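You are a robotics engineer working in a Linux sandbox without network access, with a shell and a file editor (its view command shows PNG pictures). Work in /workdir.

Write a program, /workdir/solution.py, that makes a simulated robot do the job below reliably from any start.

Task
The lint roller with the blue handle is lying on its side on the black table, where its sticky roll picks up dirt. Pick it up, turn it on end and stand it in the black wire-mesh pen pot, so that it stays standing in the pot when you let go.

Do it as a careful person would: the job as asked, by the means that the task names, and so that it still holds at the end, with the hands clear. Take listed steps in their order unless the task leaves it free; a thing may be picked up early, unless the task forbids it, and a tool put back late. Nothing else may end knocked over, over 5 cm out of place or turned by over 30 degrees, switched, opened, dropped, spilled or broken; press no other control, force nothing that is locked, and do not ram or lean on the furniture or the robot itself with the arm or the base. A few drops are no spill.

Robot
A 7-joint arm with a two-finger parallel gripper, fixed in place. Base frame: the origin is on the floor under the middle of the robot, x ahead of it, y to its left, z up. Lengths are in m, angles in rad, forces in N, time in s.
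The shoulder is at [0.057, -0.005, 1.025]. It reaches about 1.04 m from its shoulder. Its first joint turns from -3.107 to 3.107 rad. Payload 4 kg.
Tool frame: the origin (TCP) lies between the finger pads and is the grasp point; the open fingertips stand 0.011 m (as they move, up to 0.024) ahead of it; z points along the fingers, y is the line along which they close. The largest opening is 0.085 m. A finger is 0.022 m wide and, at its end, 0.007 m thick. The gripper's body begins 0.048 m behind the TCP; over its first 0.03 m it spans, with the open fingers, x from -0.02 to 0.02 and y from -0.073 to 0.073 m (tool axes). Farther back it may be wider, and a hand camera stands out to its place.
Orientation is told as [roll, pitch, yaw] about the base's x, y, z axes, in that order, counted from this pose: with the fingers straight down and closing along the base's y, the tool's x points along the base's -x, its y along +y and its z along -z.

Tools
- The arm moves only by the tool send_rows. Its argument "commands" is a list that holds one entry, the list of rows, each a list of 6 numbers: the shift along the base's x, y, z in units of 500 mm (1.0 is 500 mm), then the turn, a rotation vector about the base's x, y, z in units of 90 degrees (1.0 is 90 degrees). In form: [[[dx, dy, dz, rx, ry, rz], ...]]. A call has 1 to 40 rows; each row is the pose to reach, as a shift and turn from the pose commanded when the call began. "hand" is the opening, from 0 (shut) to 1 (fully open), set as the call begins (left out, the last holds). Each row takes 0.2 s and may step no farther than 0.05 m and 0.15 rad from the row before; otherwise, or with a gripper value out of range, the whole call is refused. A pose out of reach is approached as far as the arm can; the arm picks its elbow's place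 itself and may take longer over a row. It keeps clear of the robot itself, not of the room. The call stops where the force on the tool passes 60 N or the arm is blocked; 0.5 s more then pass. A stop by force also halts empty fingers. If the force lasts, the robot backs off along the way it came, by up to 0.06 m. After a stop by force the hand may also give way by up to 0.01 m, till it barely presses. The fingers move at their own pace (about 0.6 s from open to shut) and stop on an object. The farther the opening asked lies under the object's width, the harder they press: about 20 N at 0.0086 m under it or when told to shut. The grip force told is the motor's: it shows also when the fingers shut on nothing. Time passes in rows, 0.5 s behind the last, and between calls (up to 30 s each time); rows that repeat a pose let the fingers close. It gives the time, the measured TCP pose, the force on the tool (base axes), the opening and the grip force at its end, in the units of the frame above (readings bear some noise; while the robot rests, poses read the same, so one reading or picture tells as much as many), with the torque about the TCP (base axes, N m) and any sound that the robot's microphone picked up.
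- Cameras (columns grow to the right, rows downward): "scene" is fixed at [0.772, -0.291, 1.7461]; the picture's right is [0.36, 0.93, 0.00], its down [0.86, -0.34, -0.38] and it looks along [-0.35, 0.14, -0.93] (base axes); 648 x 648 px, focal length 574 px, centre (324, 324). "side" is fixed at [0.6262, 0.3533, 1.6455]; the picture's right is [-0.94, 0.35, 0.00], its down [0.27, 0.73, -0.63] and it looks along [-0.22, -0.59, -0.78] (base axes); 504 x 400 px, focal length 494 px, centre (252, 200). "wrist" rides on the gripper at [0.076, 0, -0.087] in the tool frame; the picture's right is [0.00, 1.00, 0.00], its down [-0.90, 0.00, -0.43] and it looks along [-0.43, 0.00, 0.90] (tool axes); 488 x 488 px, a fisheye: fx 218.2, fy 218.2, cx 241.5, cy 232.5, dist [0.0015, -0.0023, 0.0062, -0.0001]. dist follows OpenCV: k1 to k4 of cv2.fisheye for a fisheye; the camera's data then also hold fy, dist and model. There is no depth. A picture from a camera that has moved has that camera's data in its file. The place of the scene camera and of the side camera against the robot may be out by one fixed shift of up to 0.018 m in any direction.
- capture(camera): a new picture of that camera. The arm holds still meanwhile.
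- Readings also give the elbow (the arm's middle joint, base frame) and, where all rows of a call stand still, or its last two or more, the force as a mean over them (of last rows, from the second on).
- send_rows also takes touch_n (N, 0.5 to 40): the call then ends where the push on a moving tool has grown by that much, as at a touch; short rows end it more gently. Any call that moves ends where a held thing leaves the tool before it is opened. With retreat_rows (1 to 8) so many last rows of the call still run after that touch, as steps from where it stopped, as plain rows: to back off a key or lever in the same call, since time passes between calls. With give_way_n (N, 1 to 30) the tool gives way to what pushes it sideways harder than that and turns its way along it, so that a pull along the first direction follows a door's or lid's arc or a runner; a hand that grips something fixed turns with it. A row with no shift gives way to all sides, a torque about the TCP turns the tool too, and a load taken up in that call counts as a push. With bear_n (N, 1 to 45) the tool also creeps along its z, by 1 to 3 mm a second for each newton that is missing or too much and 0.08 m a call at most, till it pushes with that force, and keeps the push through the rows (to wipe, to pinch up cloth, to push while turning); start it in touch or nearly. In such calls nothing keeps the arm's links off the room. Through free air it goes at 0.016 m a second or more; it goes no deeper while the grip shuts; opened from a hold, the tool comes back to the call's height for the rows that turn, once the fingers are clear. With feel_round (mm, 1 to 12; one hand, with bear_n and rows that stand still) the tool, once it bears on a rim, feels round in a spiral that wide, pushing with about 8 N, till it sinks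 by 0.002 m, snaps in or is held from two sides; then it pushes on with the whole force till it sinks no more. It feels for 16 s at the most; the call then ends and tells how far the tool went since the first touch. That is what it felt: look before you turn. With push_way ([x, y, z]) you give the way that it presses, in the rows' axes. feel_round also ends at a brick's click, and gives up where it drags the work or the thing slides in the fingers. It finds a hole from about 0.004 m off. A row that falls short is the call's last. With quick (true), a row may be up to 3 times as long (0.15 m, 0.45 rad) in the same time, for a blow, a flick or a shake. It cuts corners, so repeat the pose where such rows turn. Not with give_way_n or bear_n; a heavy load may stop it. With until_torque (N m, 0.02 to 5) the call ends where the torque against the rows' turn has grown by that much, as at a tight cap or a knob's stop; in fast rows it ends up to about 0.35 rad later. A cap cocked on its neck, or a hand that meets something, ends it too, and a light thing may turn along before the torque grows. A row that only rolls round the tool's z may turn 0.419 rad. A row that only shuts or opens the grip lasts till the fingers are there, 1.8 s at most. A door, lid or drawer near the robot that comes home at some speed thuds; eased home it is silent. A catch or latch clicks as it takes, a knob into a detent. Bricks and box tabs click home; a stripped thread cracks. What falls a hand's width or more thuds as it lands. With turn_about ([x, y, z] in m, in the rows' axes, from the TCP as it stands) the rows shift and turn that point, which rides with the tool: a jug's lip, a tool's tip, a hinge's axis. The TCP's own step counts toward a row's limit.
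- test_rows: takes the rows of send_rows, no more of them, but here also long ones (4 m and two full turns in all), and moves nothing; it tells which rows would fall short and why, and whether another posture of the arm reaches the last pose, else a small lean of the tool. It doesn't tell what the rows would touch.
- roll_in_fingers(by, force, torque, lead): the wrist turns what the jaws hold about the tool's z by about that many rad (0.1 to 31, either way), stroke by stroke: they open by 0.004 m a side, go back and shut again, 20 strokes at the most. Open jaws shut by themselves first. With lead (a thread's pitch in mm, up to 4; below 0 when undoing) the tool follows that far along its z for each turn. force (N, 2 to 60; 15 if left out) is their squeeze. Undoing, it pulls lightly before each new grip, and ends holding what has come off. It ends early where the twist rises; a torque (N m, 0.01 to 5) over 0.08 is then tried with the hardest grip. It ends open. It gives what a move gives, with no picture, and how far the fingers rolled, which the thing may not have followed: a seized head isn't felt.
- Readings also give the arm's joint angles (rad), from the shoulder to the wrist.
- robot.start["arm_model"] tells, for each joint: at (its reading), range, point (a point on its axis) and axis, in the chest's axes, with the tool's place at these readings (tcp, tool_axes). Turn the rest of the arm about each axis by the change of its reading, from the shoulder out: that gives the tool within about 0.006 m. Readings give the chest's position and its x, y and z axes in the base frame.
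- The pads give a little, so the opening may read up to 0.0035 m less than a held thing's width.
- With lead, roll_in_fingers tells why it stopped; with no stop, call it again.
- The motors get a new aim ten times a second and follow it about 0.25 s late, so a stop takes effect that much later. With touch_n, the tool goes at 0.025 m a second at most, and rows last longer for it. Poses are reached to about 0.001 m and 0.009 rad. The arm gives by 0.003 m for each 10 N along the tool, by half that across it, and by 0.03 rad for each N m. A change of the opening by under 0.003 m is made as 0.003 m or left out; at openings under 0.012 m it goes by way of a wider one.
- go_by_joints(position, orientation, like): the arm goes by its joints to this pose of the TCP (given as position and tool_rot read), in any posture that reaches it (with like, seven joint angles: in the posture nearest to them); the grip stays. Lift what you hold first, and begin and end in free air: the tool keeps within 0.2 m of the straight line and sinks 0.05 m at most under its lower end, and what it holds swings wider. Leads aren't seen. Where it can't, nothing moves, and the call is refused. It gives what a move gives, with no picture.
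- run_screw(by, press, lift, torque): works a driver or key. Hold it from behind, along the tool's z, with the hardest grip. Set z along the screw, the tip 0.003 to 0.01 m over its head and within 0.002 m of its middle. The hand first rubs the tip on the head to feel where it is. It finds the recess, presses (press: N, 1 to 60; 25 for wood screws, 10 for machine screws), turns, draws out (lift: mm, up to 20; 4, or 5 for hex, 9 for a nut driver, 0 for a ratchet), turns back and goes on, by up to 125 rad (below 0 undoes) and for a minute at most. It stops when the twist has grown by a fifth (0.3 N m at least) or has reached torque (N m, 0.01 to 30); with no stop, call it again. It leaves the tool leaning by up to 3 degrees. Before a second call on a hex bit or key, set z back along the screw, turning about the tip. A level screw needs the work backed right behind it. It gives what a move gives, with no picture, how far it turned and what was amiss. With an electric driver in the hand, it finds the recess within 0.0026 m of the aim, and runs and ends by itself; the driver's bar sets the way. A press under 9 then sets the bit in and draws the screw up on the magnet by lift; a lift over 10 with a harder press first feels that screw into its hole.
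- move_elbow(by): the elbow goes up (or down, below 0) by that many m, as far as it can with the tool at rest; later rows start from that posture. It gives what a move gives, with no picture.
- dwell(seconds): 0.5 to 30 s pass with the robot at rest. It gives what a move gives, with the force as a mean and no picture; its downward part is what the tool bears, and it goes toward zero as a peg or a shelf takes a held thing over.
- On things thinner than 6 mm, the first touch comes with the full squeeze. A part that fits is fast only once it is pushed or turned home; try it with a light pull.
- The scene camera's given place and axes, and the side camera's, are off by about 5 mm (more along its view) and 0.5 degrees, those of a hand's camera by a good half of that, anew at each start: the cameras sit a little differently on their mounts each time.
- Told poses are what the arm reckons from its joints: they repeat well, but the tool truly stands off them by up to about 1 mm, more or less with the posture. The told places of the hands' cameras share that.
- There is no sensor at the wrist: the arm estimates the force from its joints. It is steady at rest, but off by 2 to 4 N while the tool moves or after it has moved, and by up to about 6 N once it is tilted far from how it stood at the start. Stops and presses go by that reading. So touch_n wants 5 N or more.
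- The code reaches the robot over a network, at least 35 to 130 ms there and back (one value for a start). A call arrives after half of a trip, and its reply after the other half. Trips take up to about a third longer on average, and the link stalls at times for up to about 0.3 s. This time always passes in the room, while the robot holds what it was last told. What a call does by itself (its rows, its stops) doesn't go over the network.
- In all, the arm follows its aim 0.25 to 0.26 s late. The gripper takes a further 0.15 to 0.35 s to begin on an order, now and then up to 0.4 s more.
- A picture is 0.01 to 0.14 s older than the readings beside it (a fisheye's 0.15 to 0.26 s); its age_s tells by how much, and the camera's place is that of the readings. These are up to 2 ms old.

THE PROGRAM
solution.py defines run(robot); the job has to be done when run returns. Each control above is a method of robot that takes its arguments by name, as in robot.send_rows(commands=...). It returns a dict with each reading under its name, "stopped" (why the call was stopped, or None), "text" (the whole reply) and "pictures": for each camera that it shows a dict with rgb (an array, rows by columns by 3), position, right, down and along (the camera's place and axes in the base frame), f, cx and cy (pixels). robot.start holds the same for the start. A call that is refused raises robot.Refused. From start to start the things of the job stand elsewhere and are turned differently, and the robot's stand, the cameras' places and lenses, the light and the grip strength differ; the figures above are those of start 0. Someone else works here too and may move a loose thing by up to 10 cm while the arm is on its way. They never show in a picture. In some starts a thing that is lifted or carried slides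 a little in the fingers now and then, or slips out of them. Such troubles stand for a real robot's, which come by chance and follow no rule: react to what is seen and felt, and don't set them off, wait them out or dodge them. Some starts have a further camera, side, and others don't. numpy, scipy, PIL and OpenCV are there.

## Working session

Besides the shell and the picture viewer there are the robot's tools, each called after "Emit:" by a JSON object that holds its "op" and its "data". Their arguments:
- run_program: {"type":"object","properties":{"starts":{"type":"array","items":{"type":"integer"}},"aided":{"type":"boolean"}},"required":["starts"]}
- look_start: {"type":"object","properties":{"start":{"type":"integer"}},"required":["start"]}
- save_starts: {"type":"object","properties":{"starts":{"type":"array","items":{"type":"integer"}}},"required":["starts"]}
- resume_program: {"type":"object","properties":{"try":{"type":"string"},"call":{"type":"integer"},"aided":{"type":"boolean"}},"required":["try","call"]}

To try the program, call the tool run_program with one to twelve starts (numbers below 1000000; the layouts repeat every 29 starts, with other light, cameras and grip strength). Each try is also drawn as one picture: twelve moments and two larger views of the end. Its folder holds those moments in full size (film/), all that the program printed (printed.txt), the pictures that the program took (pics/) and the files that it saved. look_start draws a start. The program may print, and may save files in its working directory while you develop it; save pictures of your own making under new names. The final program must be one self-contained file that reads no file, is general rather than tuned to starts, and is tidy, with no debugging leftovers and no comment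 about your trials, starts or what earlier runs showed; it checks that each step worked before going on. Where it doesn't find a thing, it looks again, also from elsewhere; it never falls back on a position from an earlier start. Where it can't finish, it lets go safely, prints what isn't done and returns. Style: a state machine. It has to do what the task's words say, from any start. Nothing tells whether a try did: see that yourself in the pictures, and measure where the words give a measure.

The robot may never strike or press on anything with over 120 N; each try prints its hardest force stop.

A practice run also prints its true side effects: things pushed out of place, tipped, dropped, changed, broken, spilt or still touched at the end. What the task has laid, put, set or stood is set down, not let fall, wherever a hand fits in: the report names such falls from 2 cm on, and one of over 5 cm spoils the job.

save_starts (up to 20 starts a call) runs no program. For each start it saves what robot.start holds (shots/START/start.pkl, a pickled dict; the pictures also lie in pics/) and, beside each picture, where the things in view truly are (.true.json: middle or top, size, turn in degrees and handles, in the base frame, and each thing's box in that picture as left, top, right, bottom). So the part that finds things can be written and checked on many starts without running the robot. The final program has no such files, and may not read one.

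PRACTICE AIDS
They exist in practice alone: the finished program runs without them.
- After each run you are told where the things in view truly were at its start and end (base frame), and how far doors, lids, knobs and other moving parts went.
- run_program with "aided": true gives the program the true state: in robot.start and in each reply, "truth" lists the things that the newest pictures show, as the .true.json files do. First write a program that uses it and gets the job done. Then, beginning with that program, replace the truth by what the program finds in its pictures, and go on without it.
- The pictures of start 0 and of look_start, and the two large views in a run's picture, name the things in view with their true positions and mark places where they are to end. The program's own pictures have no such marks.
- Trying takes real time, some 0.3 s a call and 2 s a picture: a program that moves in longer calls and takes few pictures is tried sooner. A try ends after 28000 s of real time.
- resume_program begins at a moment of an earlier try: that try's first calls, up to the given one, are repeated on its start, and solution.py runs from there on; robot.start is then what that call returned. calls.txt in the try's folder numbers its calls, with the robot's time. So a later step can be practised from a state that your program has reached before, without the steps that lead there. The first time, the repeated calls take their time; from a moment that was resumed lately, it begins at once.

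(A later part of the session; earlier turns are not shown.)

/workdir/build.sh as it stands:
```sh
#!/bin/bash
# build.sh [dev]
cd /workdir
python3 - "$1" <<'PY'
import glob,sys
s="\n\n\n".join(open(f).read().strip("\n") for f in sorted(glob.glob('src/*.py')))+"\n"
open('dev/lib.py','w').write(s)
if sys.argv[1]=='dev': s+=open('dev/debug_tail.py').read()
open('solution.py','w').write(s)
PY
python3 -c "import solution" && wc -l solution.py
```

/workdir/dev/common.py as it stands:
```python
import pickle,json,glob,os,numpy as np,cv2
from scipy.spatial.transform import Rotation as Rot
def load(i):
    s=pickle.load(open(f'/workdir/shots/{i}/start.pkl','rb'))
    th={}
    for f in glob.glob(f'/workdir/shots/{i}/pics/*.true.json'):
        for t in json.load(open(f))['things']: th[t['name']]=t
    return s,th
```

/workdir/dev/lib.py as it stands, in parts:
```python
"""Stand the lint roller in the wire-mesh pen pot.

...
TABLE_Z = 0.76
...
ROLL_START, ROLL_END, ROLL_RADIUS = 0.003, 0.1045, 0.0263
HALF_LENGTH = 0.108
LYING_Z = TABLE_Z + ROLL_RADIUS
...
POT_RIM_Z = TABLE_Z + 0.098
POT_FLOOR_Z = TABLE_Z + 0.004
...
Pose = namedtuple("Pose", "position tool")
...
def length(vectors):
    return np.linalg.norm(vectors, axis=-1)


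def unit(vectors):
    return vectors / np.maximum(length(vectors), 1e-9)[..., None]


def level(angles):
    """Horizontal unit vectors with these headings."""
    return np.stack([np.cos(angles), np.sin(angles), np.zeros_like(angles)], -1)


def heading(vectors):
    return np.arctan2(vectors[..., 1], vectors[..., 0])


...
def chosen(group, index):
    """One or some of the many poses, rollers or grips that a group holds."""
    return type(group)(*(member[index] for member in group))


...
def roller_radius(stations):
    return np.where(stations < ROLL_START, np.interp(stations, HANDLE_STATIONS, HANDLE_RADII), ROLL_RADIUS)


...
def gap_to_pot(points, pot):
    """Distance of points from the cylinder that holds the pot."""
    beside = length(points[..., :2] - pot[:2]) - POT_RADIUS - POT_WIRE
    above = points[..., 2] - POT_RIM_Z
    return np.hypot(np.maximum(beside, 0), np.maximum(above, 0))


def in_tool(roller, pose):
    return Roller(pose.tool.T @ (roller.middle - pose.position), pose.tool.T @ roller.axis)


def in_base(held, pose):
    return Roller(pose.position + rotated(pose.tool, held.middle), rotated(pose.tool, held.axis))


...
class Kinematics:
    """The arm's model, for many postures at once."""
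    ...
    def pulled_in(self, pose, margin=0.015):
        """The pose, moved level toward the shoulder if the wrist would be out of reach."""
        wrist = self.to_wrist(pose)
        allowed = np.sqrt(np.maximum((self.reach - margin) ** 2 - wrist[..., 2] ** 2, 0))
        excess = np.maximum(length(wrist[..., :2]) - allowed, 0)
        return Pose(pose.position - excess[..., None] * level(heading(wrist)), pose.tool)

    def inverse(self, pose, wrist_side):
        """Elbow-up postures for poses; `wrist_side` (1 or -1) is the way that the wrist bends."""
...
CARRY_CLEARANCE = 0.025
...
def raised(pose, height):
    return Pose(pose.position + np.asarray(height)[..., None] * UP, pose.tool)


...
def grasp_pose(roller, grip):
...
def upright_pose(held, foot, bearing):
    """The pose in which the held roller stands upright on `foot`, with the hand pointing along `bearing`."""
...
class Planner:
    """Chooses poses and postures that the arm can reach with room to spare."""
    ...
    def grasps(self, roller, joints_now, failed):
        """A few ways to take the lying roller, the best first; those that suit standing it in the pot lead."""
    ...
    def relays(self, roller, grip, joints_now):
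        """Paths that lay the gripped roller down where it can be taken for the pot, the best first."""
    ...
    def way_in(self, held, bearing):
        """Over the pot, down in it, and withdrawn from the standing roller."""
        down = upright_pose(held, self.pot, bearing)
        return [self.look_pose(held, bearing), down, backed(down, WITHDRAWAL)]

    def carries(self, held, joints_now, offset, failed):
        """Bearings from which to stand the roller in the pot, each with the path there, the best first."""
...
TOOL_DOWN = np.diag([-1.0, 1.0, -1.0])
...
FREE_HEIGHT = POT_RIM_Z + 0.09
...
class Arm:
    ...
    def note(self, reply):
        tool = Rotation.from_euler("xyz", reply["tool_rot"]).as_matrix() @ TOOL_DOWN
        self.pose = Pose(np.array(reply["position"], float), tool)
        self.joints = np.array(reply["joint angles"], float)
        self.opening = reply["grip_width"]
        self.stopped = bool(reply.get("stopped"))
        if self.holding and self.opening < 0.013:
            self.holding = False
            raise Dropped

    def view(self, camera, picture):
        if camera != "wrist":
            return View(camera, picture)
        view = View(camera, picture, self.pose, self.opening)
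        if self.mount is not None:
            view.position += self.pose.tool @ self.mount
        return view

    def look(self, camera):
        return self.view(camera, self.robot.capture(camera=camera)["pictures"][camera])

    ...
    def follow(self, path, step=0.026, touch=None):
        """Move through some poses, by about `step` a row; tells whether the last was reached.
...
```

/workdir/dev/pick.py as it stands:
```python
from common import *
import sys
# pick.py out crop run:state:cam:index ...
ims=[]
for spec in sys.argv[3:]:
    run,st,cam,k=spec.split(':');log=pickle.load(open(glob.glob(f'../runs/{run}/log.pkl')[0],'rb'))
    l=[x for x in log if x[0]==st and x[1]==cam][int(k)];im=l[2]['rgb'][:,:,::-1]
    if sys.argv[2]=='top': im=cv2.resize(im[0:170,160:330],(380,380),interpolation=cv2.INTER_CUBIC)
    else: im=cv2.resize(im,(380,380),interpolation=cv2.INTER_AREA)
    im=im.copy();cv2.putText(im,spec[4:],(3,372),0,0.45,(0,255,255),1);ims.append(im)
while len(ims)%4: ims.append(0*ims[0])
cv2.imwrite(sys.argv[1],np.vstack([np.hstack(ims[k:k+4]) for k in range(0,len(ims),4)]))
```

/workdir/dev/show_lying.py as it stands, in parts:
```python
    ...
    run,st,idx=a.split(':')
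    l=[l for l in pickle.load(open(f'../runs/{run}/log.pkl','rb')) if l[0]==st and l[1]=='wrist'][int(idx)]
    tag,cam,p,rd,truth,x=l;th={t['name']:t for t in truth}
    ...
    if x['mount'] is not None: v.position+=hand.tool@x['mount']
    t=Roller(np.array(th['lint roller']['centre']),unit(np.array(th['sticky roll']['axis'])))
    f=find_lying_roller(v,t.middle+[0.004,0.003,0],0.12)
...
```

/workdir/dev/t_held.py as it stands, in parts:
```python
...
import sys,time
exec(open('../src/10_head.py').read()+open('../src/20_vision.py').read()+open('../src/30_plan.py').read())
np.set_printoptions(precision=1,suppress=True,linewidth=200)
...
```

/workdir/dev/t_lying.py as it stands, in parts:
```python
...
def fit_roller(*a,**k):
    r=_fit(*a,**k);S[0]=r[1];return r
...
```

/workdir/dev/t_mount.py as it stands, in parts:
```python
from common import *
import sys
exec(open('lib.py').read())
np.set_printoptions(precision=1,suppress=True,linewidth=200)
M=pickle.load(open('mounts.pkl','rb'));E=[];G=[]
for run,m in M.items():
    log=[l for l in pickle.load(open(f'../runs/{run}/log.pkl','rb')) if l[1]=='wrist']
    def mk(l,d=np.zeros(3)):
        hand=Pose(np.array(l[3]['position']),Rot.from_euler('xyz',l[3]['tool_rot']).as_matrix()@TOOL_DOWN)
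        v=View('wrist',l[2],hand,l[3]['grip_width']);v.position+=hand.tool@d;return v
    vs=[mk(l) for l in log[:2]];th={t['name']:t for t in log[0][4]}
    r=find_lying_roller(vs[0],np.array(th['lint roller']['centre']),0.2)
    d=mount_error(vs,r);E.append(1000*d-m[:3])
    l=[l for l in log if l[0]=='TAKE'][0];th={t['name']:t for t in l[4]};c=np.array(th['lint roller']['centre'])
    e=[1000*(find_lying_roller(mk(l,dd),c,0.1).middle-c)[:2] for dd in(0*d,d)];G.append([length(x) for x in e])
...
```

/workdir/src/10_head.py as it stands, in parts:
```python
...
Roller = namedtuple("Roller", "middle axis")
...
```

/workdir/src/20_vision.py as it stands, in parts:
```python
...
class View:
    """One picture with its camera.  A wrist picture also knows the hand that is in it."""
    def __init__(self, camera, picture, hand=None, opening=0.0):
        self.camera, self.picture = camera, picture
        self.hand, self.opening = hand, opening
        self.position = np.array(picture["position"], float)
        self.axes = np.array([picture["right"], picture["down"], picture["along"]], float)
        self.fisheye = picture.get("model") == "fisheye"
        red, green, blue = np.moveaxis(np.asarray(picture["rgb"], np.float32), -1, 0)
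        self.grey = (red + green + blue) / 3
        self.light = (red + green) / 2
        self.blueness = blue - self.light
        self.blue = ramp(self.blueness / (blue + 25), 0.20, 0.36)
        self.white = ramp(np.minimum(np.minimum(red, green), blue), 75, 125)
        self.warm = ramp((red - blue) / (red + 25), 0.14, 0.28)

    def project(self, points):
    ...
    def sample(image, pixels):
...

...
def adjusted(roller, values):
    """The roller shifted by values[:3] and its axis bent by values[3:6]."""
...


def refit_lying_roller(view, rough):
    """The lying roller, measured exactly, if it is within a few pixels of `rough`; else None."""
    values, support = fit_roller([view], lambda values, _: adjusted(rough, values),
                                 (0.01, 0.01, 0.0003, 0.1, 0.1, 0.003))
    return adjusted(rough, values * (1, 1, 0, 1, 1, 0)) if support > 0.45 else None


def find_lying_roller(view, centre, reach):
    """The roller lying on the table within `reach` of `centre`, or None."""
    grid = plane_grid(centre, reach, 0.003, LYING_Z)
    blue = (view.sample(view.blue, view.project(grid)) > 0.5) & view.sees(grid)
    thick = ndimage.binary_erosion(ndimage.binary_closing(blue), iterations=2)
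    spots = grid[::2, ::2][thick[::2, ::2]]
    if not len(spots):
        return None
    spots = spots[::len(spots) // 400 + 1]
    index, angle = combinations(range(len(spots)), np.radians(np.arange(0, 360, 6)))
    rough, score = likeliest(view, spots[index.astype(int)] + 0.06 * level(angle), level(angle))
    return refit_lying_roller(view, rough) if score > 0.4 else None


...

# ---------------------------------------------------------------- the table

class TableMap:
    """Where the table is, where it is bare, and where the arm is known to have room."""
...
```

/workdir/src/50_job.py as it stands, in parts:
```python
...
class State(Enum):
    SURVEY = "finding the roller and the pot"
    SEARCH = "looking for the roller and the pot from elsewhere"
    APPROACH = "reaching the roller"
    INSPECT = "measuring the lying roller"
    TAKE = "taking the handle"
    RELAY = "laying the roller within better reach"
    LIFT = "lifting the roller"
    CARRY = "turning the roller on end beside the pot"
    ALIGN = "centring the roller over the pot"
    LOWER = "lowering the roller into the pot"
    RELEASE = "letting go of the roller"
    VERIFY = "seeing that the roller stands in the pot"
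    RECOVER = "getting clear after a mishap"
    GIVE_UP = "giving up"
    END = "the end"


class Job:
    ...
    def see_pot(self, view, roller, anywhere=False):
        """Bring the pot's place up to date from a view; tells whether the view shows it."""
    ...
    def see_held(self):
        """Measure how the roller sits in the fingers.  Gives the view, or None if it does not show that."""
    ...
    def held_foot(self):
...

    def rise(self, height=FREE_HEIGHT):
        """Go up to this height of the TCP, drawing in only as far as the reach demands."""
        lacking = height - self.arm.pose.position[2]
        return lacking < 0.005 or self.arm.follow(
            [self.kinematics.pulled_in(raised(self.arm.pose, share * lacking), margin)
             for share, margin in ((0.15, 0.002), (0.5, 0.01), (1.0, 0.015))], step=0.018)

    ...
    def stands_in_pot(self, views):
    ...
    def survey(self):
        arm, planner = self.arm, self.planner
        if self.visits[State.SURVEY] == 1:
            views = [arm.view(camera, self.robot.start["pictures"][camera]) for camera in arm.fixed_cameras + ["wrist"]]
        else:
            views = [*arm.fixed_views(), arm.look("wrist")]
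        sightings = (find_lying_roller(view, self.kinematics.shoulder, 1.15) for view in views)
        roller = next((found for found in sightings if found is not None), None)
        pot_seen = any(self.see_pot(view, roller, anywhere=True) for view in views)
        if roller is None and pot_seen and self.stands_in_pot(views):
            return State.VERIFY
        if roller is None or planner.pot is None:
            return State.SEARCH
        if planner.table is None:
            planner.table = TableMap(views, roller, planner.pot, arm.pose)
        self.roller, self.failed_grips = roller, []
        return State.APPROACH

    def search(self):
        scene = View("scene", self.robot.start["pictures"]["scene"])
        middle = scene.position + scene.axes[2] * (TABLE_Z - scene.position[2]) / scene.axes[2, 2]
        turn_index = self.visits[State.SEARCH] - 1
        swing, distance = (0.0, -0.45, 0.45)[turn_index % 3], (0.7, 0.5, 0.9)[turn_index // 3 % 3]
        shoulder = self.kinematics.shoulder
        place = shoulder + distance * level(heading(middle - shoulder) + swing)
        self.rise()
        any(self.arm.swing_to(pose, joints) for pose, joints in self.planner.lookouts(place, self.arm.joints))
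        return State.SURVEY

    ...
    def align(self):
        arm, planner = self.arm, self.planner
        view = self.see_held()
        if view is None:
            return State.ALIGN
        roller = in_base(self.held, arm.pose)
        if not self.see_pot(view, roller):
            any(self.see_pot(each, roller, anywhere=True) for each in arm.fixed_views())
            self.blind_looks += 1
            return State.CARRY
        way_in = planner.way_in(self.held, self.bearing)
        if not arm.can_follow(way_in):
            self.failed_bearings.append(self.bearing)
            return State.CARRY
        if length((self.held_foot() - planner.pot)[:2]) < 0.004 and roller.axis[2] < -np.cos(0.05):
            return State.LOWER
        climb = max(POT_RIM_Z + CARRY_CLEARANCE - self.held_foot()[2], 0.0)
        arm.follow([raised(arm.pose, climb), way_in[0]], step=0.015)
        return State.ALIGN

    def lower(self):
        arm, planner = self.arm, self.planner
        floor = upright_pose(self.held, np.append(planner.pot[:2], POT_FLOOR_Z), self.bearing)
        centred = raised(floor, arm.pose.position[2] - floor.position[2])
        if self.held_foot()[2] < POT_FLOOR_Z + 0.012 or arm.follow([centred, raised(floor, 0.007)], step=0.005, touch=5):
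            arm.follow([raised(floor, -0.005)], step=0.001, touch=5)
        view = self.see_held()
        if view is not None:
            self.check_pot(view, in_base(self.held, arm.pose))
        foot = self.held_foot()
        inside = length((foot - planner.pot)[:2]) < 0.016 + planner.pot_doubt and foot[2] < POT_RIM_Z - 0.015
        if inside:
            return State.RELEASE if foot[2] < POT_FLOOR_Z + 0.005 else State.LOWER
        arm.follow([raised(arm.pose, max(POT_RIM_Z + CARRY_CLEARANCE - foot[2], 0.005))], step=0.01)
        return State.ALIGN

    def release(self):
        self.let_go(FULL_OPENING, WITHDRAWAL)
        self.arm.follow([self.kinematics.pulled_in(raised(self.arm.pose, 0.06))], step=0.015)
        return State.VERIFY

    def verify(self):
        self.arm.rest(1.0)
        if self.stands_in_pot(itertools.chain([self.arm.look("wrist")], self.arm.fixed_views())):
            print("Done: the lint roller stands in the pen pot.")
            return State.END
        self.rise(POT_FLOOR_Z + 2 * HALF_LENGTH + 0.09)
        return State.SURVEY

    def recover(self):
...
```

View /workdir/v/c.png

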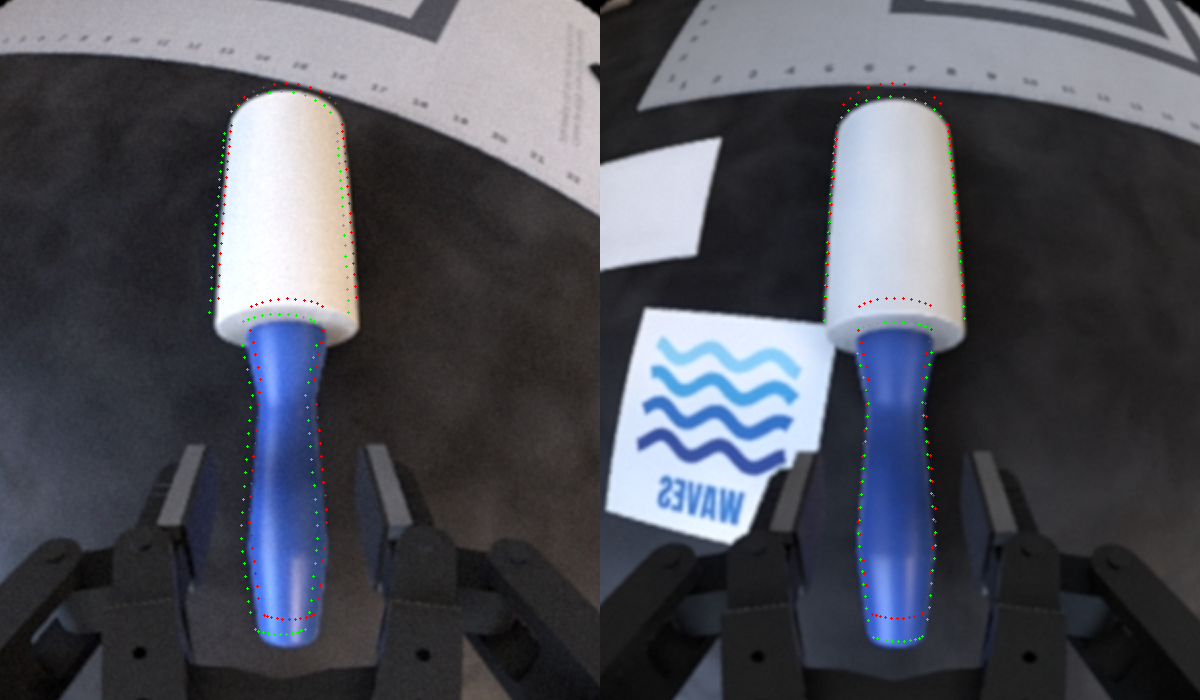

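```bash
cd /workdir && python3 - <<'EOF'
p='src/20_vision.py'
s=open(p).read()
a=s.index("def refit_lying_roller"); b=s.index("def find_lying_roller")
s=s[:a]+'''def refit_lying_roller(view, rough):
    """The lying roller, measured exactly, if it is near `rough`; else None."""
    found, best = None, 0.45
    for shift in (0.0, -0.006, 0.006, -0.012, 0.012):
        start = Roller(rough.middle + shift * rough.axis, rough.axis)
        values, support = fit_roller([view], lambda values, _: adjusted(start, values),
                                     (0.01, 0.01, 0.0003, 0.1, 0.1, 0.003))
        if support > best:
            found, best = adjusted(start, values * (1, 1, 0, 1, 1, 0)), support
    return found


'''+s[b:]
open(p,'w').write(s)
EOF
./build.sh dev; cd dev; python3 t_lying.py '00[678]*'; python3 t_mount.py 2>&1 | tail -5
```

```text
1299 solution.py
INSPECT 48 none 0 err med/p90/max [1.9 3.1 4.5] support min/p10/med [47. 96. 99.] like [80. 90. 99.]
TAKE 37 none 0 err med/p90/max [1.5 3.5 3.9] support min/p10/med [22. 35. 81.] like [63. 66. 87.]
RELAY 10 none 0 err med/p90/max [2.3 2.9 3.7] support min/p10/med [ 98.  98. 100.] like [96. 97. 99.]
006_start14 TAKE 0 True 1.5 0.51 0.84
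006_start4 INSPECT 2 True 2.1 0.47 0.80
006_start4 TAKE 0 True 2.3 0.34 0.71
007_start100 TAKE 0 True 0.6 0.40 0.73
007_start101 TAKE 0 True 3.8 0.40 0.82
007_start102 INSPECT 1 False 4.9 0.45 0.87
007_start102 TAKE 0 True 1.9 0.35 0.79
007_start104 TAKE 0 True 1.1 0.50 0.88
007_start106 TAKE 0 True 1.4 0.22 0.67
007_start106 TAKE 2 True 2.0 0.36 0.87
007_start110 TAKE 0 True 1.0 0.35 0.91
007_start111 TAKE 2 True 1.2 0.43 0.90
008_start102 TAKE 0 True 1.3 0.34 0.79
008_start111 TAKE 2 True 1.5 0.38 0.91
008_start112 TAKE 0 True 3.8 0.37 0.78
008_start113 INSPECT 0 False 1.2 0.44 0.88
008_start115 TAKE 2 True 1.9 0.37 0.92
008_start119 TAKE 2 True 3.3 0.40 0.91
008_start121 TAKE 2 True 1.8 0.37 0.91
007_start108 [ 4.3 -0.7 -6.5] [ 0.6  0.2 -1.4] [array([-2.8,  2. ]), array([0.3, 0.2])]
007_start109 [ 2.7  2.3 -3.9] [ 0.3 -1.7 -2.3] [array([3. , 2.2]), array([-0.1,  1.7])]
007_start110 [-4.   1.5 -0.8] [-0.8  0.4  0. ] [array([3.3, 2.2]), array([-0.5, -0.6])]
007_start111 [ 2.3  0.7 -7.6] [ 0.7  1.7 -1.4] [array([-3.7,  2.5]), array([-1.1,  2.5])]
[-0.2  0.2 -1.6] [1.5 1.2 0.8] [2.9 1.6] [4.5 3.8]
```

```bash
cd /workdir/dev && python3 pick.py ../v/c.png full 008_start112:LOWER:wrist:0 008_start113:LOWER:wrist:0 008_start115:LOWER:wrist:0 007_start101:LOWER:wrist:0 008_start112:ALIGN:wrist:0 008_start113:ALIGN:wrist:0 008_start115:ALIGN:wrist:0 007_start101:ALIGN:wrist:0; grep -h -A8 '^LOWER' ../runs/008*/trace.txt | grep -E 'find_pot|touch' | cut -c1-150 | head -50
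```

```text
   #31 send_rows 26 {'touch_n': 5} t 57.9 p [0.268 0.222 0.914] F [-1.2, 0.3, -0.5] w 0.0221 25.7 q [ 0.2   0.58  0.28  2.22 -0.94  1.32 -0.24]  
   #32 send_rows 14 {'touch_n': 5} t 60.9 p [0.268 0.221 0.907] F [-1.4, 0.3, -0.1] w 0.0221 26.1 q [ 0.2   0.59  0.28  2.23 -0.95  1.3  -0.22] stoppe
      find_pot wrist ok score 0.33 at [0.263 0.229] ERR [0.2 1.4]
   #28 send_rows 25 {'touch_n': 5} t 50.8 p [0.696 0.216 0.911] F [-0.5, -0.3, -0.3] w 0.0223 37.9 q [0.97 0.82 0.52 1.68 1.27 0.46 0.98]  
   #29 send_rows 14 {'touch_n': 5} t 54.0 p [0.695 0.216 0.904] F [-0.8, -0.1, 1.8] w 0.0223 38.0 q [0.98 0.84 0.54 1.69 1.3  0.44 0.92] stopped in ro
      find_pot wrist ok score 0.31 at [0.705 0.21 ] ERR [ 3.5 -2.2]
   #44 send_rows 26 {'touch_n': 5} t 80.7 p [0.432 0.084 0.911] F [0.7, -0.3, -0.8] w 0.022 44.4 q [-0.09  0.64  0.54  2.13 -1.17  1.42 -0.32]  
   #45 send_rows 14 {'touch_n': 5} t 83.7 p [0.432 0.084 0.904] F [0.4, -0.7, 1.7] w 0.022 45.0 q [-0.08  0.66  0.55  2.13 -1.17  1.43 -0.29] stopped 
      find_pot wrist None score 0.23 at [0.431 0.089] ERR [-0.9  3.1]
      find_pot scene ok score 0.56 at [0.432 0.103] ERR [ 0.1 16.6]
   #25 send_rows 26 {'touch_n': 5} t 51.5 p [0.503 0.121 0.916] F [-2.0, 0.0, -2.4] w 0.0212 43.1 q [-0.17  0.6   0.22  2.1  -1.36  1.15 -0.48]  
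   #26 send_rows 15 {'touch_n': 5} t 54.8 p [0.503 0.12  0.908] F [-2.6, 0.7, -0.4] w 0.0212 42.3 q [-0.18  0.63  0.22  2.11 -1.38  1.15 -0.44] stoppe
      find_pot wrist ok score 0.38 at [0.508 0.145] ERR [-2.9  8. ]
   #31 send_rows 25 {'touch_n': 5} t 56.1 p [ 0.578 -0.115  0.912] F [-0.4, -2.2, 0.8] w 0.0221 37.4 q [-0.69  0.8   0.04  1.6  -1.04  1.27 -0.76]  
   #32 send_rows 14 {'touch_n': 5} t 58.8 p [ 0.577 -0.115  0.908] F [-0.9, -2.8, 3.1] w 0.0221 36.7 q [-0.69  0.8   0.03  1.61 -1.04  1.26 -0.75] sto
      find_pot wrist None score 0.25 at [ 0.588 -0.107] ERR [7.5 6. ]
      find_pot scene ok score 0.38 at [ 0.572 -0.131] ERR [ -8.5 -18. ]
   #52 send_rows 25 {'touch_n': 5} t 88.4 p [ 0.55  -0.033  0.911] F [1.9, 0.4, -1.7] w 0.0224 33.0 q [-0.87  0.91 -0.53  1.52 -0.55  1.18 -0.97]  
   #53 send_rows 15 {'touch_n': 5} t 91.0 p [ 0.549 -0.034  0.905] F [2.2, 0.3, 0.6] w 0.0224 32.8 q [-0.87  0.92 -0.53  1.53 -0.55  1.17 -0.96] stopp
      find_pot wrist None score 0.19 at [ 0.549 -0.095] ERR [ -0.9 -64.4]
      find_pot scene ok score 0.61 at [ 0.56  -0.017] ERR [10.1 14.1]
   #27 send_rows 25 {'touch_n': 5} t 54.4 p [ 0.445 -0.008  0.912] F [-1.5, -1.0, -1.9] w 0.022 39.9 q [0.73 0.66 0.15 1.95 0.84 1.19 0.56]  
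   #28 send_rows 14 {'touch_n': 5} t 57.5 p [ 0.444 -0.009  0.905] F [-2.1, -0.9, 0.3] w 0.022 39.8 q [0.72 0.66 0.15 1.97 0.86 1.17 0.55] stopped in 
      find_pot wrist ok score 0.41 at [ 0.445 -0.016] ERR [-1.  -1.6]
   #32 send_rows 25 {'touch_n': 5} t 43.5 p [ 0.194 -0.469  0.917] F [-0.1, -0.7, -0.9] w 0.022 41.2 q [-2.23  0.78 -0.6   1.85 -0.81  0.83 -0.91]  
   #33 send_rows 15 {'touch_n': 5} t 46.6 p [ 0.192 -0.468  0.909] F [-1.3, -1.6, 0.3] w 0.022 41.4 q [-2.24  0.79 -0.6   1.86 -0.82  0.81 -0.89] stop
      find_pot wrist ok score 0.33 at [ 0.205 -0.468] ERR [4.  2.6]
   #50 send_rows 25 {'touch_n': 5} t 75.2 p [0.303 0.223 0.911] F [1.9, 1.8, 0.6] w 0.022 21.0 q [ 0.25  0.66  0.27  1.98 -0.84  1.44 -0.31]  
   #51 send_rows 14 {'touch_n': 5} t 78.0 p [0.303 0.223 0.905] F [1.3, 2.6, 2.8] w 0.022 21.3 q [ 0.24  0.68  0.26  1.99 -0.84  1.43 -0.29] stopped i
   #43 send_rows 26 {'touch_n': 5} t 86.5 p [ 0.64  -0.079  0.911] F [0.1, 1.3, 0.4] w 0.0219 34.1 q [-0.82  0.9  -0.42  1.48 -0.79  1.01 -1.04]  
   #44 send_rows 14 {'touch_n': 5} t 89.1 p [ 0.64  -0.08   0.906] F [0.3, 1.2, 2.4] w 0.0219 33.8 q [-0.82  0.91 -0.41  1.47 -0.78  1.01 -1.04] stopp
      find_pot wrist None score 0.26 at [ 0.652 -0.067] ERR [11.4  8. ]
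      find_pot scene ok score 0.64 at [ 0.637 -0.073] ERR [-3.6  2.5]
   #35 send_rows 25 {'touch_n': 5} t 56.4 p [ 0.592 -0.14   0.912] F [1.0, 1.1, -0.8] w 0.0245 33.8 q [0.27 0.66 0.35 1.57 0.46 0.89 1.47]  
   #36 send_rows 14 {'touch_n': 5} t 59.2 p [ 0.593 -0.14   0.906] F [-0.4, 0.7, 0.8] w 0.0245 33.5 q [0.26 0.67 0.35 1.57 0.46 0.88 1.46] stopped in 
      find_pot wrist ok score 0.55 at [ 0.592 -0.139] ERR [-0.  -0.5]
```

View /workdir/v/c.png

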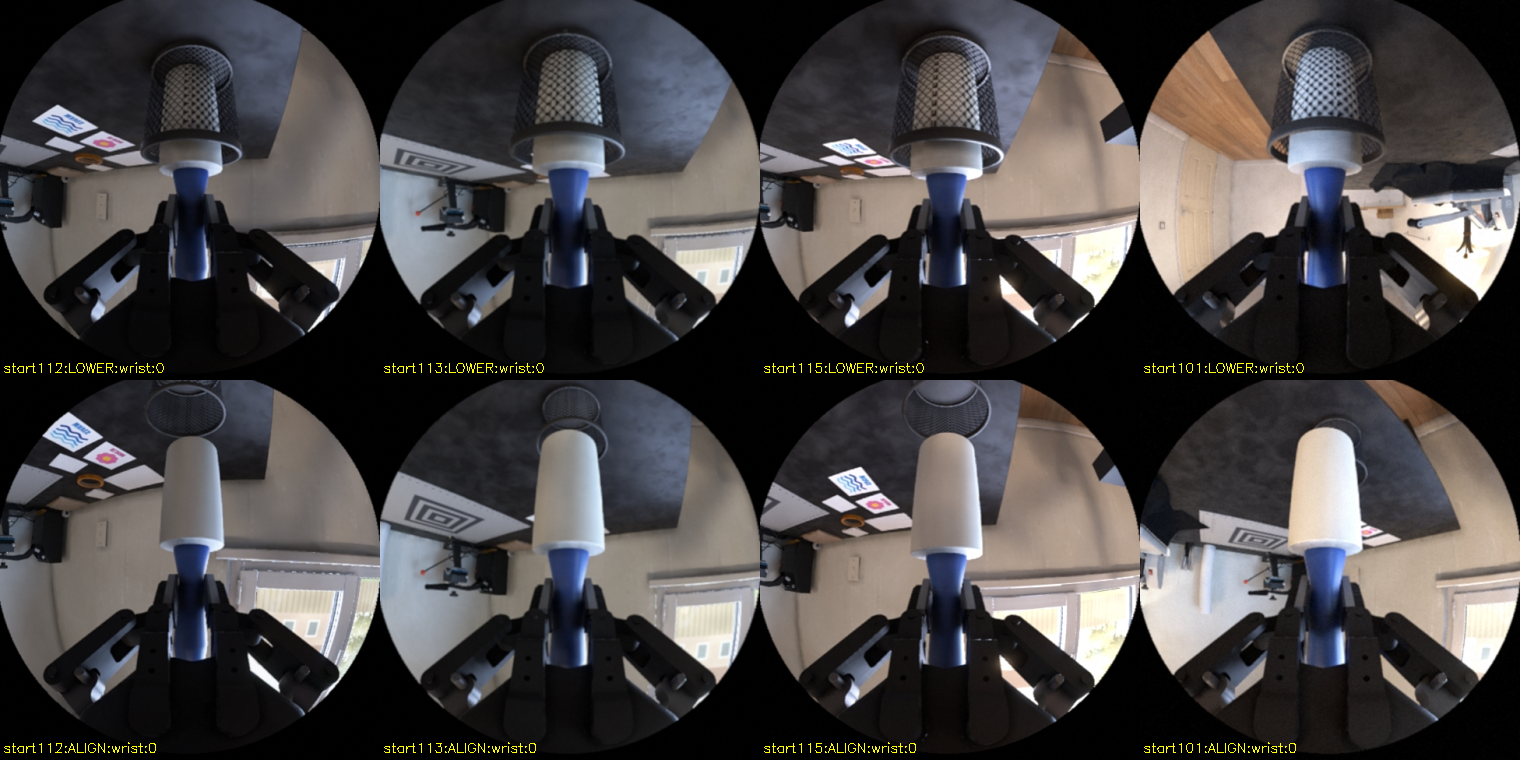

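```bash
cd /workdir && python3 - <<'EOF'
p='src/20_vision.py'
s=open(p).read()
s=s.replace('''# ---------------------------------------------------------------- the table
''','''def mesh_covers(view, roller):
    """Whether the pot's dark wires cross the white roll, as they do once it is well inside."""
    sideways = unit(np.cross(roller.axis, roller.middle - view.position))
    stations, sides = np.meshgrid(np.linspace(0.015, 0.085, 71), np.linspace(-0.5, 0.5, 7) * ROLL_RADIUS)
    points = roller.middle + stations[..., None] * roller.axis + sides[..., None] * sideways
    shades = np.log(view.sample(view.grey, view.project(points)) + 10)
    return np.abs(shades - ndimage.uniform_filter1d(shades, 21, axis=1)).mean() > 0.05


# ---------------------------------------------------------------- the table
''')
open(p,'w').write(s)
EOF
./build.sh dev; cd dev; cat > t_mesh.py <<'EOF'
from common import *
import sys
exec(open('lib.py').read().replace(".mean() > 0.05",".mean()"))
R={}
for run in sorted(sum([glob.glob('../runs/'+a) for a in sys.argv[1:]],[])):
    for tag,cam,p,rd,truth,x in pickle.load(open(f'{run}/log.pkl','rb')):
        th={t['name']:t for t in truth or []}
        if cam!='wrist' or 'sticky roll' not in th or 'lint roller' not in th: continue
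        hand=Pose(np.array(rd['position']),Rot.from_euler('xyz',rd['tool_rot']).as_matrix()@TOOL_DOWN)
        v=View(cam,p,hand,rd['grip_width'])
        if x['mount'] is not None: v.position+=hand.tool@x['mount']
        t=Roller(np.array(th['lint roller']['centre']),unit(np.array(th['sticky roll']['axis'])))
        R.setdefault(tag,[]).append(mesh_covers(v,t))
for k,v in R.items(): print(k,len(v),np.round(np.percentile(v,[0,10,50,90,100]),3))
EOF
python3 t_mesh.py '00[678]*'; grep -h -A8 '^VERIFY' ../runs/00[78]*/trace.txt | grep -E 'find_' | cut -c1-130 | head -60
```

```text
1308 solution.py
INSPECT 113 [0.001 0.002 0.003 0.009 0.03 ]
TAKE 74 [0.002 0.002 0.004 0.069 0.26 ]
LIFT 28 [0.002 0.002 0.003 0.006 0.035]
ALIGN 115 [0.001 0.002 0.006 0.009 0.012]
LOWER 23 [0.146 0.16  0.209 0.233 0.282]
VERIFY 23 [0.071 0.101 0.129 0.16  0.163]
RELAY 10 [0.002 0.002 0.003 0.003 0.003]
SURVEY 11 [0.002 0.002 0.003 0.119 0.207]
      find_standing_roller wrist [0.653 0.119 0.87 ] [-0.004  0.002 -1.   ] ERR [ 1.1  0.7 -1.5] ax 0.2
      find_pot wrist ok score 0.59 at [0.653 0.119] ERR [1.2 1. ]
      find_standing_roller wrist [ 0.448 -0.126  0.87 ] [ 0.002  0.013 -1.   ] ERR [ 0.1 -3.3 -2.1] ax 0.7
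      find_pot wrist ok score 0.60 at [ 0.449 -0.122] ERR [-0.1 -2.5]
      find_standing_roller wrist [0.603 0.19  0.871] [-0.003 -0.017 -1.   ] ERR [-1.3  2.1 -0.6] ax 1.0
      find_pot wrist ok score 0.58 at [0.603 0.191] ERR [-2.1  2.6]
      find_standing_roller wrist [ 0.476 -0.006  0.87 ] [ 0.003  0.005 -1.   ] ERR [-0.7  0.2 -1.7] ax 0.3
      find_pot wrist ok score 0.64 at [ 0.477 -0.007] ERR [-1.2  1. ]
      find_standing_roller wrist [ 0.507 -0.028  0.87 ] [ 0.004  0.004 -1.   ] ERR [-0.6  0.2 -2. ] ax 0.3
      find_pot wrist ok score 0.63 at [ 0.508 -0.03 ] ERR [-0.5 -0.6]
      find_standing_roller wrist [ 0.55  -0.046  0.872] [-0.003 -0.004 -1.   ] ERR [-0.5  0.7 -0.4] ax 0.3
      find_pot wrist ok score 0.62 at [ 0.55  -0.045] ERR [-1.   1.9]
      find_standing_roller wrist [ 0.681 -0.099  0.872] [ 0.002 -0.008 -1.   ] ERR [-0.5  0.4 -0.3] ax 0.5
      find_pot wrist ok score 0.63 at [ 0.681 -0.101] ERR [ 0.4 -1.5]
      find_standing_roller wrist [ 0.482 -0.065  0.871] [ 0.004 -0.011 -1.   ] ERR [ 0.   0.1 -1.1] ax 0.7
      find_pot wrist ok score 0.40 at [ 0.483 -0.068] ERR [ 0.4 -2.1]
      find_standing_roller wrist [ 0.589 -0.021  0.871] [-0.014 -0.033 -0.999] ERR [ 0.4  1.6 -0.7] ax 2.1
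      find_pot wrist ok score 0.60 at [ 0.591 -0.021] ERR [0.  0.6]
      find_standing_roller wrist [0.256 0.241 0.864] [ 0.068 -0.107 -0.992] ERR [-7.2 11.3 -7.7] ax 7.3
      find_pot wrist ok score 0.49 at [0.264 0.229] ERR [1.2 1.4]
      find_standing_roller wrist [0.708 0.213 0.869] [-0.035  0.013 -0.999] ERR [ 6.5 -0.5 -2.6] ax 2.1
      find_pot wrist ok score 0.34 at [0.707 0.211] ERR [ 5.  -1.2]
      find_standing_roller wrist [0.432 0.09  0.871] [ 0.001 -0.007 -1.   ] ERR [-0.2  1.3 -1. ] ax 0.4
      find_pot wrist ok score 0.50 at [0.433 0.088] ERR [0.6 1.6]
      find_standing_roller wrist [0.517 0.151 0.871] [-0.027 -0.078 -0.997] ERR [ 1.4  5.4 -1.1] ax 4.8
      find_pot wrist ok score 0.64 at [0.51  0.139] ERR [-1.4  2.5]
      find_standing_roller wrist [ 0.58  -0.108  0.871] [-0.017 -0.022 -1.   ] ERR [ 0.4  1.6 -0.7] ax 1.6
      find_pot wrist ok score 0.67 at [ 0.58 -0.11] ERR [0. 3.]
      find_standing_roller wrist [ 0.552 -0.028  0.872] [ 0.001 -0.016 -1.   ] ERR [ 1.3  1.4 -0.2] ax 0.9
      find_pot wrist ok score 0.59 at [ 0.552 -0.028] ERR [1.6 3.1]
      find_standing_roller wrist [ 0.445 -0.016  0.87 ] [-0.006  0.013 -1.   ] ERR [-0.  -3.1 -2.2] ax 0.8
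      find_pot wrist ok score 0.60 at [ 0.446 -0.017] ERR [-0.5 -3.1]
      find_standing_roller wrist [ 0.225 -0.474  0.867] [-0.231  0.051 -0.972] ERR [21.3 -3.5 -4.9] ax 13.6
      find_pot wrist ok score 0.63 at [ 0.204 -0.471] ERR [2.5 0.1]
      find_standing_roller wrist [0.295 0.232 0.868] [ 0.019 -0.026 -0.999] ERR [-2.5  2.5 -3.6] ax 1.9
      find_pot wrist ok score 0.46 at [0.298 0.226] ERR [-1.  -0.5]
      find_standing_roller wrist [ 0.642 -0.076  0.874] [-0.087 -0.156 -0.984] ERR [ 2.3 -0.9  1.6] ax 10.3
      find_pot wrist ok score 0.50 at [ 0.645 -0.072] ERR [4.4 3.5]
      find_standing_roller wrist [ 0.591 -0.141  0.869] [ 0.007  0.005 -1.   ] ERR [ 0.1 -2.2 -2.8] ax 0.5
      find_pot wrist ok score 0.76 at [ 0.593 -0.14 ] ERR [ 1. -2.]
```

```bash
cd /workdir && python3 - <<'EOF'
p='src/20_vision.py'
s=open(p).read()
s=s.replace("axis=1)).mean() > 0.05\n","axis=1)).mean() > 0.055\n")
open(p,'w').write(s)
p='src/50_job.py'
s=open(p).read()
s=s.replace('''    LOWER = "lowering the roller into the pot"
''','''    LOWER = "lowering the roller into the pot"
    SEAT = "setting the roller on the pot's floor"
''')
a=s.index("    def lower(self):"); b=s.index("    def release(self):")
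s=s[:a]+'''    def lower(self):
        arm = self.arm
        seated = self.seated_pose()
        centred = raised(seated, arm.pose.position[2] - seated.position[2])
        arm.follow([centred, raised(seated, 0.012)], step=0.005, touch=5)
        view = self.see_held() or arm.look("wrist")
        if mesh_covers(view, in_base(self.held, arm.pose)) and self.held_foot()[2] < POT_FLOOR_Z + 0.04:
            return State.SEAT
        self.clear_rim()
        if self.visits[State.LOWER] % 2:
            return State.ALIGN
        self.failed_bearings.append(self.bearing)
        return State.CARRY

    def seat(self):
        arm, seated = self.arm, self.seated_pose()
        if self.held_foot()[2] > POT_FLOOR_Z + 0.008:
            arm.follow([raised(seated, 0.007)], step=0.002, touch=5)
        arm.follow([raised(seated, -0.007)], step=0.001, touch=5)
        touched = arm.stopped
        self.see_held()
        if self.held_foot()[2] < POT_FLOOR_Z + (0.012 if touched else -0.005):
            return State.RELEASE
        if self.visits[State.SEAT] % 3:
            return State.SEAT
        self.clear_rim()
        return State.ALIGN

'''+s[b:]
s=s.replace('''        climb = max(POT_RIM_Z + CARRY_CLEARANCE - self.held_foot()[2], 0.0)
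        arm.follow([raised(arm.pose, climb), way_in[0]], step=0.015)
        return State.ALIGN
''','''        self.clear_rim()
        arm.follow(way_in[:1], step=0.015)
        return State.ALIGN
''')
s=s.replace('''    def rise(self, height=FREE_HEIGHT):''','''    def seated_pose(self):
        return upright_pose(self.held, np.append(self.planner.pot[:2], POT_FLOOR_Z), self.bearing)

    def clear_rim(self):
        """Go straight up till the held roller is well above the pot."""
        lacking = POT_RIM_Z + CARRY_CLEARANCE - self.held_foot()[2]
        if lacking > 0.005:
            self.arm.follow([raised(self.arm.pose, lacking)], step=0.01)

    def rise(self, height=FREE_HEIGHT):''')
s=s.replace('''        pot_seen = any(self.see_pot(view, roller, anywhere=True) for view in views)
        if roller is None and pot_seen and self.stands_in_pot(views):
            return State.VERIFY
        if roller is None or planner.pot is None:
            return State.SEARCH
''','''        if any(self.see_pot(view, roller, anywhere=True) for view in views):
            self.see_pot(views[-1], roller)
        if roller is None and planner.pot is not None and self.stands_in_pot(views):
            return State.VERIFY
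        if roller is None or planner.pot is None:
            return State.SEARCH
        roller = find_lying_roller(views[-1], roller.middle, HALF_LENGTH + 0.03) or roller
''')
s=s.replace('''        place = shoulder + distance * level(heading(middle - shoulder) + swing)
''','''        place = shoulder + distance * level(heading(middle - shoulder) + swing)
        if self.planner.pot is not None and turn_index % 4 == 0:
            place = self.planner.pot
''')
open(p,'w').write(s)
EOF
./build.sh dev; cd dev; cat > t_cover.py <<'EOF'
from common import *
import sys,time
from multiprocessing import Pool
exec(open('lib.py').read())
if os.path.exists('try.py'): exec(open('try.py').read())
np.set_printoptions(precision=2,suppress=True,linewidth=200)
mode=sys.argv[1];N=int(sys.argv[2])
def solve(pl,K,r,q):
    out=''
    for rnd in range(3):
        G=next(pl.grasps(r,q,[]),None)
        if G is None: return out+'NOGRASP'
        gp=grasp_pose(r,G.grip);side=np.sign(G.joints[5]);held=in_tool(r,gp)
        if G.for_pot:
            up=K.pulled_in(raised(gp,0.125));q=K.inverse(chosen(up,None),side)[0]
            if abs(q[5])<0.5: q=G.joints
            return out+('pot' if pl.carries(held,q,(0,0),[]) else 'NOCARRY')
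        q=K.inverse(chosen(gp,None),side)[0]
        rs=pl.relays(r,G.grip,q);r2=in_base(held,rs[0][-1]);out+='rel '
        r=Roller(np.append(r2.middle[:2],LYING_Z),level(heading(r2.axis)))
    return out+'LOOP'
def work(i):
    s,th=load(i);rng=np.random.default_rng(i);res=[]
    hand=Pose(np.array(s['position']),Rot.from_euler('xyz',s['tool_rot']).as_matrix()@TOOL_DOWN)
    views=[View(cam,p,hand if cam=='wrist' else None,s['grip_width']) for cam,p in s['pictures'].items() if cam!='side']
    tr=th['lint roller'];r0=Roller(np.array(tr['centre']),level(np.radians(tr['yaw'])));P0=np.array(th['pen pot']['centre']);P0[2]=TABLE_Z
    K=Kinematics(s);pl=Planner(K);pl.table=TableMap(views,r0,P0,hand);pl.pot_doubt=0.006
    while len(res)<N:
        r,P=r0,P0;d=rng.uniform(0.04,0.1)*level(np.array(rng.uniform(0,6.283)))
        if mode=='roller': r=Roller(r0.middle+d,level(heading(r0.axis)+rng.uniform(-.4,.4)))
        elif mode=='pot': P=P0+d
        else:
            c=r0.middle+rng.uniform(0,1)*(P0-r0.middle)+d;r=Roller(np.append(c[:2],LYING_Z),level(np.array(rng.uniform(0,6.283))))
        pts=r.middle+np.linspace(-.108,.108,30)[:,None]*r.axis
        gap=(gap_to_pot(pts,P)-roller_radius(np.linspace(-.108,.108,30))).min()
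        if gap<0.0 or pl.table.top(pts).min()<0.02 or pl.table.top(P[None])[0]<0.05: continue
        pl.pot=P;t=time.time();o=solve(pl,K,r,np.array(s['joint angles']))
        dd=P-r.middle
        res.append((i,o,'gap %.3f along %.2f across %.2f dist %.2f potdist %.2f rel-heading %.0f'%(gap,dd@r.axis,np.cross(r.axis,dd)[2],length((r.middle-K.shoulder)[:2]),length((P-K.shoulder)[:2]),(np.degrees(heading(r.axis)-heading(r.middle-K.shoulder))+180)%360-180),time.time()-t,r,P))
    return res
with Pool(2) as Pl: R=sum(Pl.map(work,range(29),1),[])
print(Counter(r[1] for r in R),'time max %.1f'%max(r[3] for r in R))
for r in R:
    if not r[1].endswith('pot'): print(*r[:3])
pickle.dump([(r[0],tuple(r[4]),r[5]) for r in R if not r[1].endswith('pot')],open(f'fails_{mode}.pkl','wb'))
EOF
time python3 t_cover.py roller 4; time python3 t_cover.py pot 4;  time python3 t_cover.py drop 4
```

```text
1334 solution.py
Still running in the background as job /tmp/bash_jobs.1000/4cbe4e348a18 (pid 3354).
```

```bash
cat /tmp/bash_jobs.1000/4cbe4e348a18/stdout /tmp/bash_jobs.1000/4cbe4e348a18/stderr; top -bn1 | head -12
```

```text
1334 solution.py
top - 18:34:09 up  1:33,  0 users,  load average: 1.04, 1.03, 1.00
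Tasks: 83 total, 2 running, 81 sleep, 0 d-sleep, 0 stopped, 0 zombie
%Cpu(s): 51.2 us,  0.0 sy,  0.0 ni, 48.8 id,  0.0 wa,  0.0 hi,  0.0 si,  0.0 st 
MiB Mem :   3984.7 total,   3567.3 free,    481.6 used,    119.5 buff/cache     
MiB Swap:      0.0 total,      0.0 free,      0.0 used.   3503.1 avail Mem 

  PID USER      PR  NI    VIRT    RES    SHR S  %CPU  %MEM     TIME+ COMMAND
 3368 agent     20   0  521944 113532  19276 R  99.2   2.8  20:40.67 python3.13
    1 root      10 -10   65156  13256  10052 S   0.0   0.3   0:21.14 process_a+
    2 root      20   0       0      0      0 S   0.0   0.0   0:00.00 kthreadd
    3 root      20   0       0      0      0 S   0.0   0.0   0:00.00 pool_work+
    4 root       0 -20       0      0      0 I   0.0   0.0   0:00.00 kworker/R+
```

```bash
kill -- -$(cat /tmp/bash_jobs.1000/4cbe4e348a18/pid); cd /workdir/dev; python3 - <<'EOF'
s=open('t_cover.py').read()
s=s.replace("    while len(res)<N:\n","    for attempt in range(300):\n        if len(res)>=N: break\n        if attempt==299: print('no samples',i,pl.table.top(P0[None]))\n")
s=s.replace("pl.table.top(P[None])[0]<0.05","pl.table.top(P[None])[0]<0.02")
open('t_cover.py','w').write(s)
EOF
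export OMP_NUM_THREADS=1; time timeout 180 python3 t_cover.py roller 4; time timeout 180 python3 t_cover.py pot 4;  time timeout 200 python3 t_cover.py drop 4
```

```text
Counter({'pot': 60, 'rel pot': 55, 'NOGRASP': 1}) time max 0.9
27 NOGRASP gap 0.002 along 0.01 across -0.07 dist 0.66 potdist 0.59 rel-heading -97
Counter({'pot': 62, 'rel pot': 53, 'NOGRASP': 1}) time max 1.6
27 NOGRASP gap 0.009 along 0.00 across -0.08 dist 0.70 potdist 0.63 rel-heading -74
Counter({'pot': 82, 'rel pot': 26, 'NOGRASP': 8}) time max 0.8
5 NOGRASP gap 0.025 along -0.04 across -0.08 dist 0.68 potdist 0.59 rel-heading -51
6 NOGRASP gap 0.005 along 0.01 across -0.07 dist 0.61 potdist 0.55 rel-heading -66
9 NOGRASP gap 0.022 along -0.04 across 0.08 dist 0.57 potdist 0.49 rel-heading 37
14 NOGRASP gap 0.003 along 0.00 across -0.07 dist 0.47 potdist 0.41 rel-heading -75
16 NOGRASP gap 0.017 along -0.07 across -0.07 dist 0.67 potdist 0.58 rel-heading -68
21 NOGRASP gap 0.000 along -0.07 across 0.06 dist 0.50 potdist 0.43 rel-heading 70
22 NOGRASP gap 0.016 along -0.05 across 0.07 dist 0.60 potdist 0.53 rel-heading 25
28 NOGRASP gap 0.010 along -0.04 across 0.07 dist 0.54 potdist 0.49 rel-heading 16
real	0m22.324s
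user	0m41.938s
sys	0m0.170s

real	0m21.737s
user	0m40.580s
sys	0m0.088s

real	0m13.834s
user	0m26.213s
sys	0m0.118s
```

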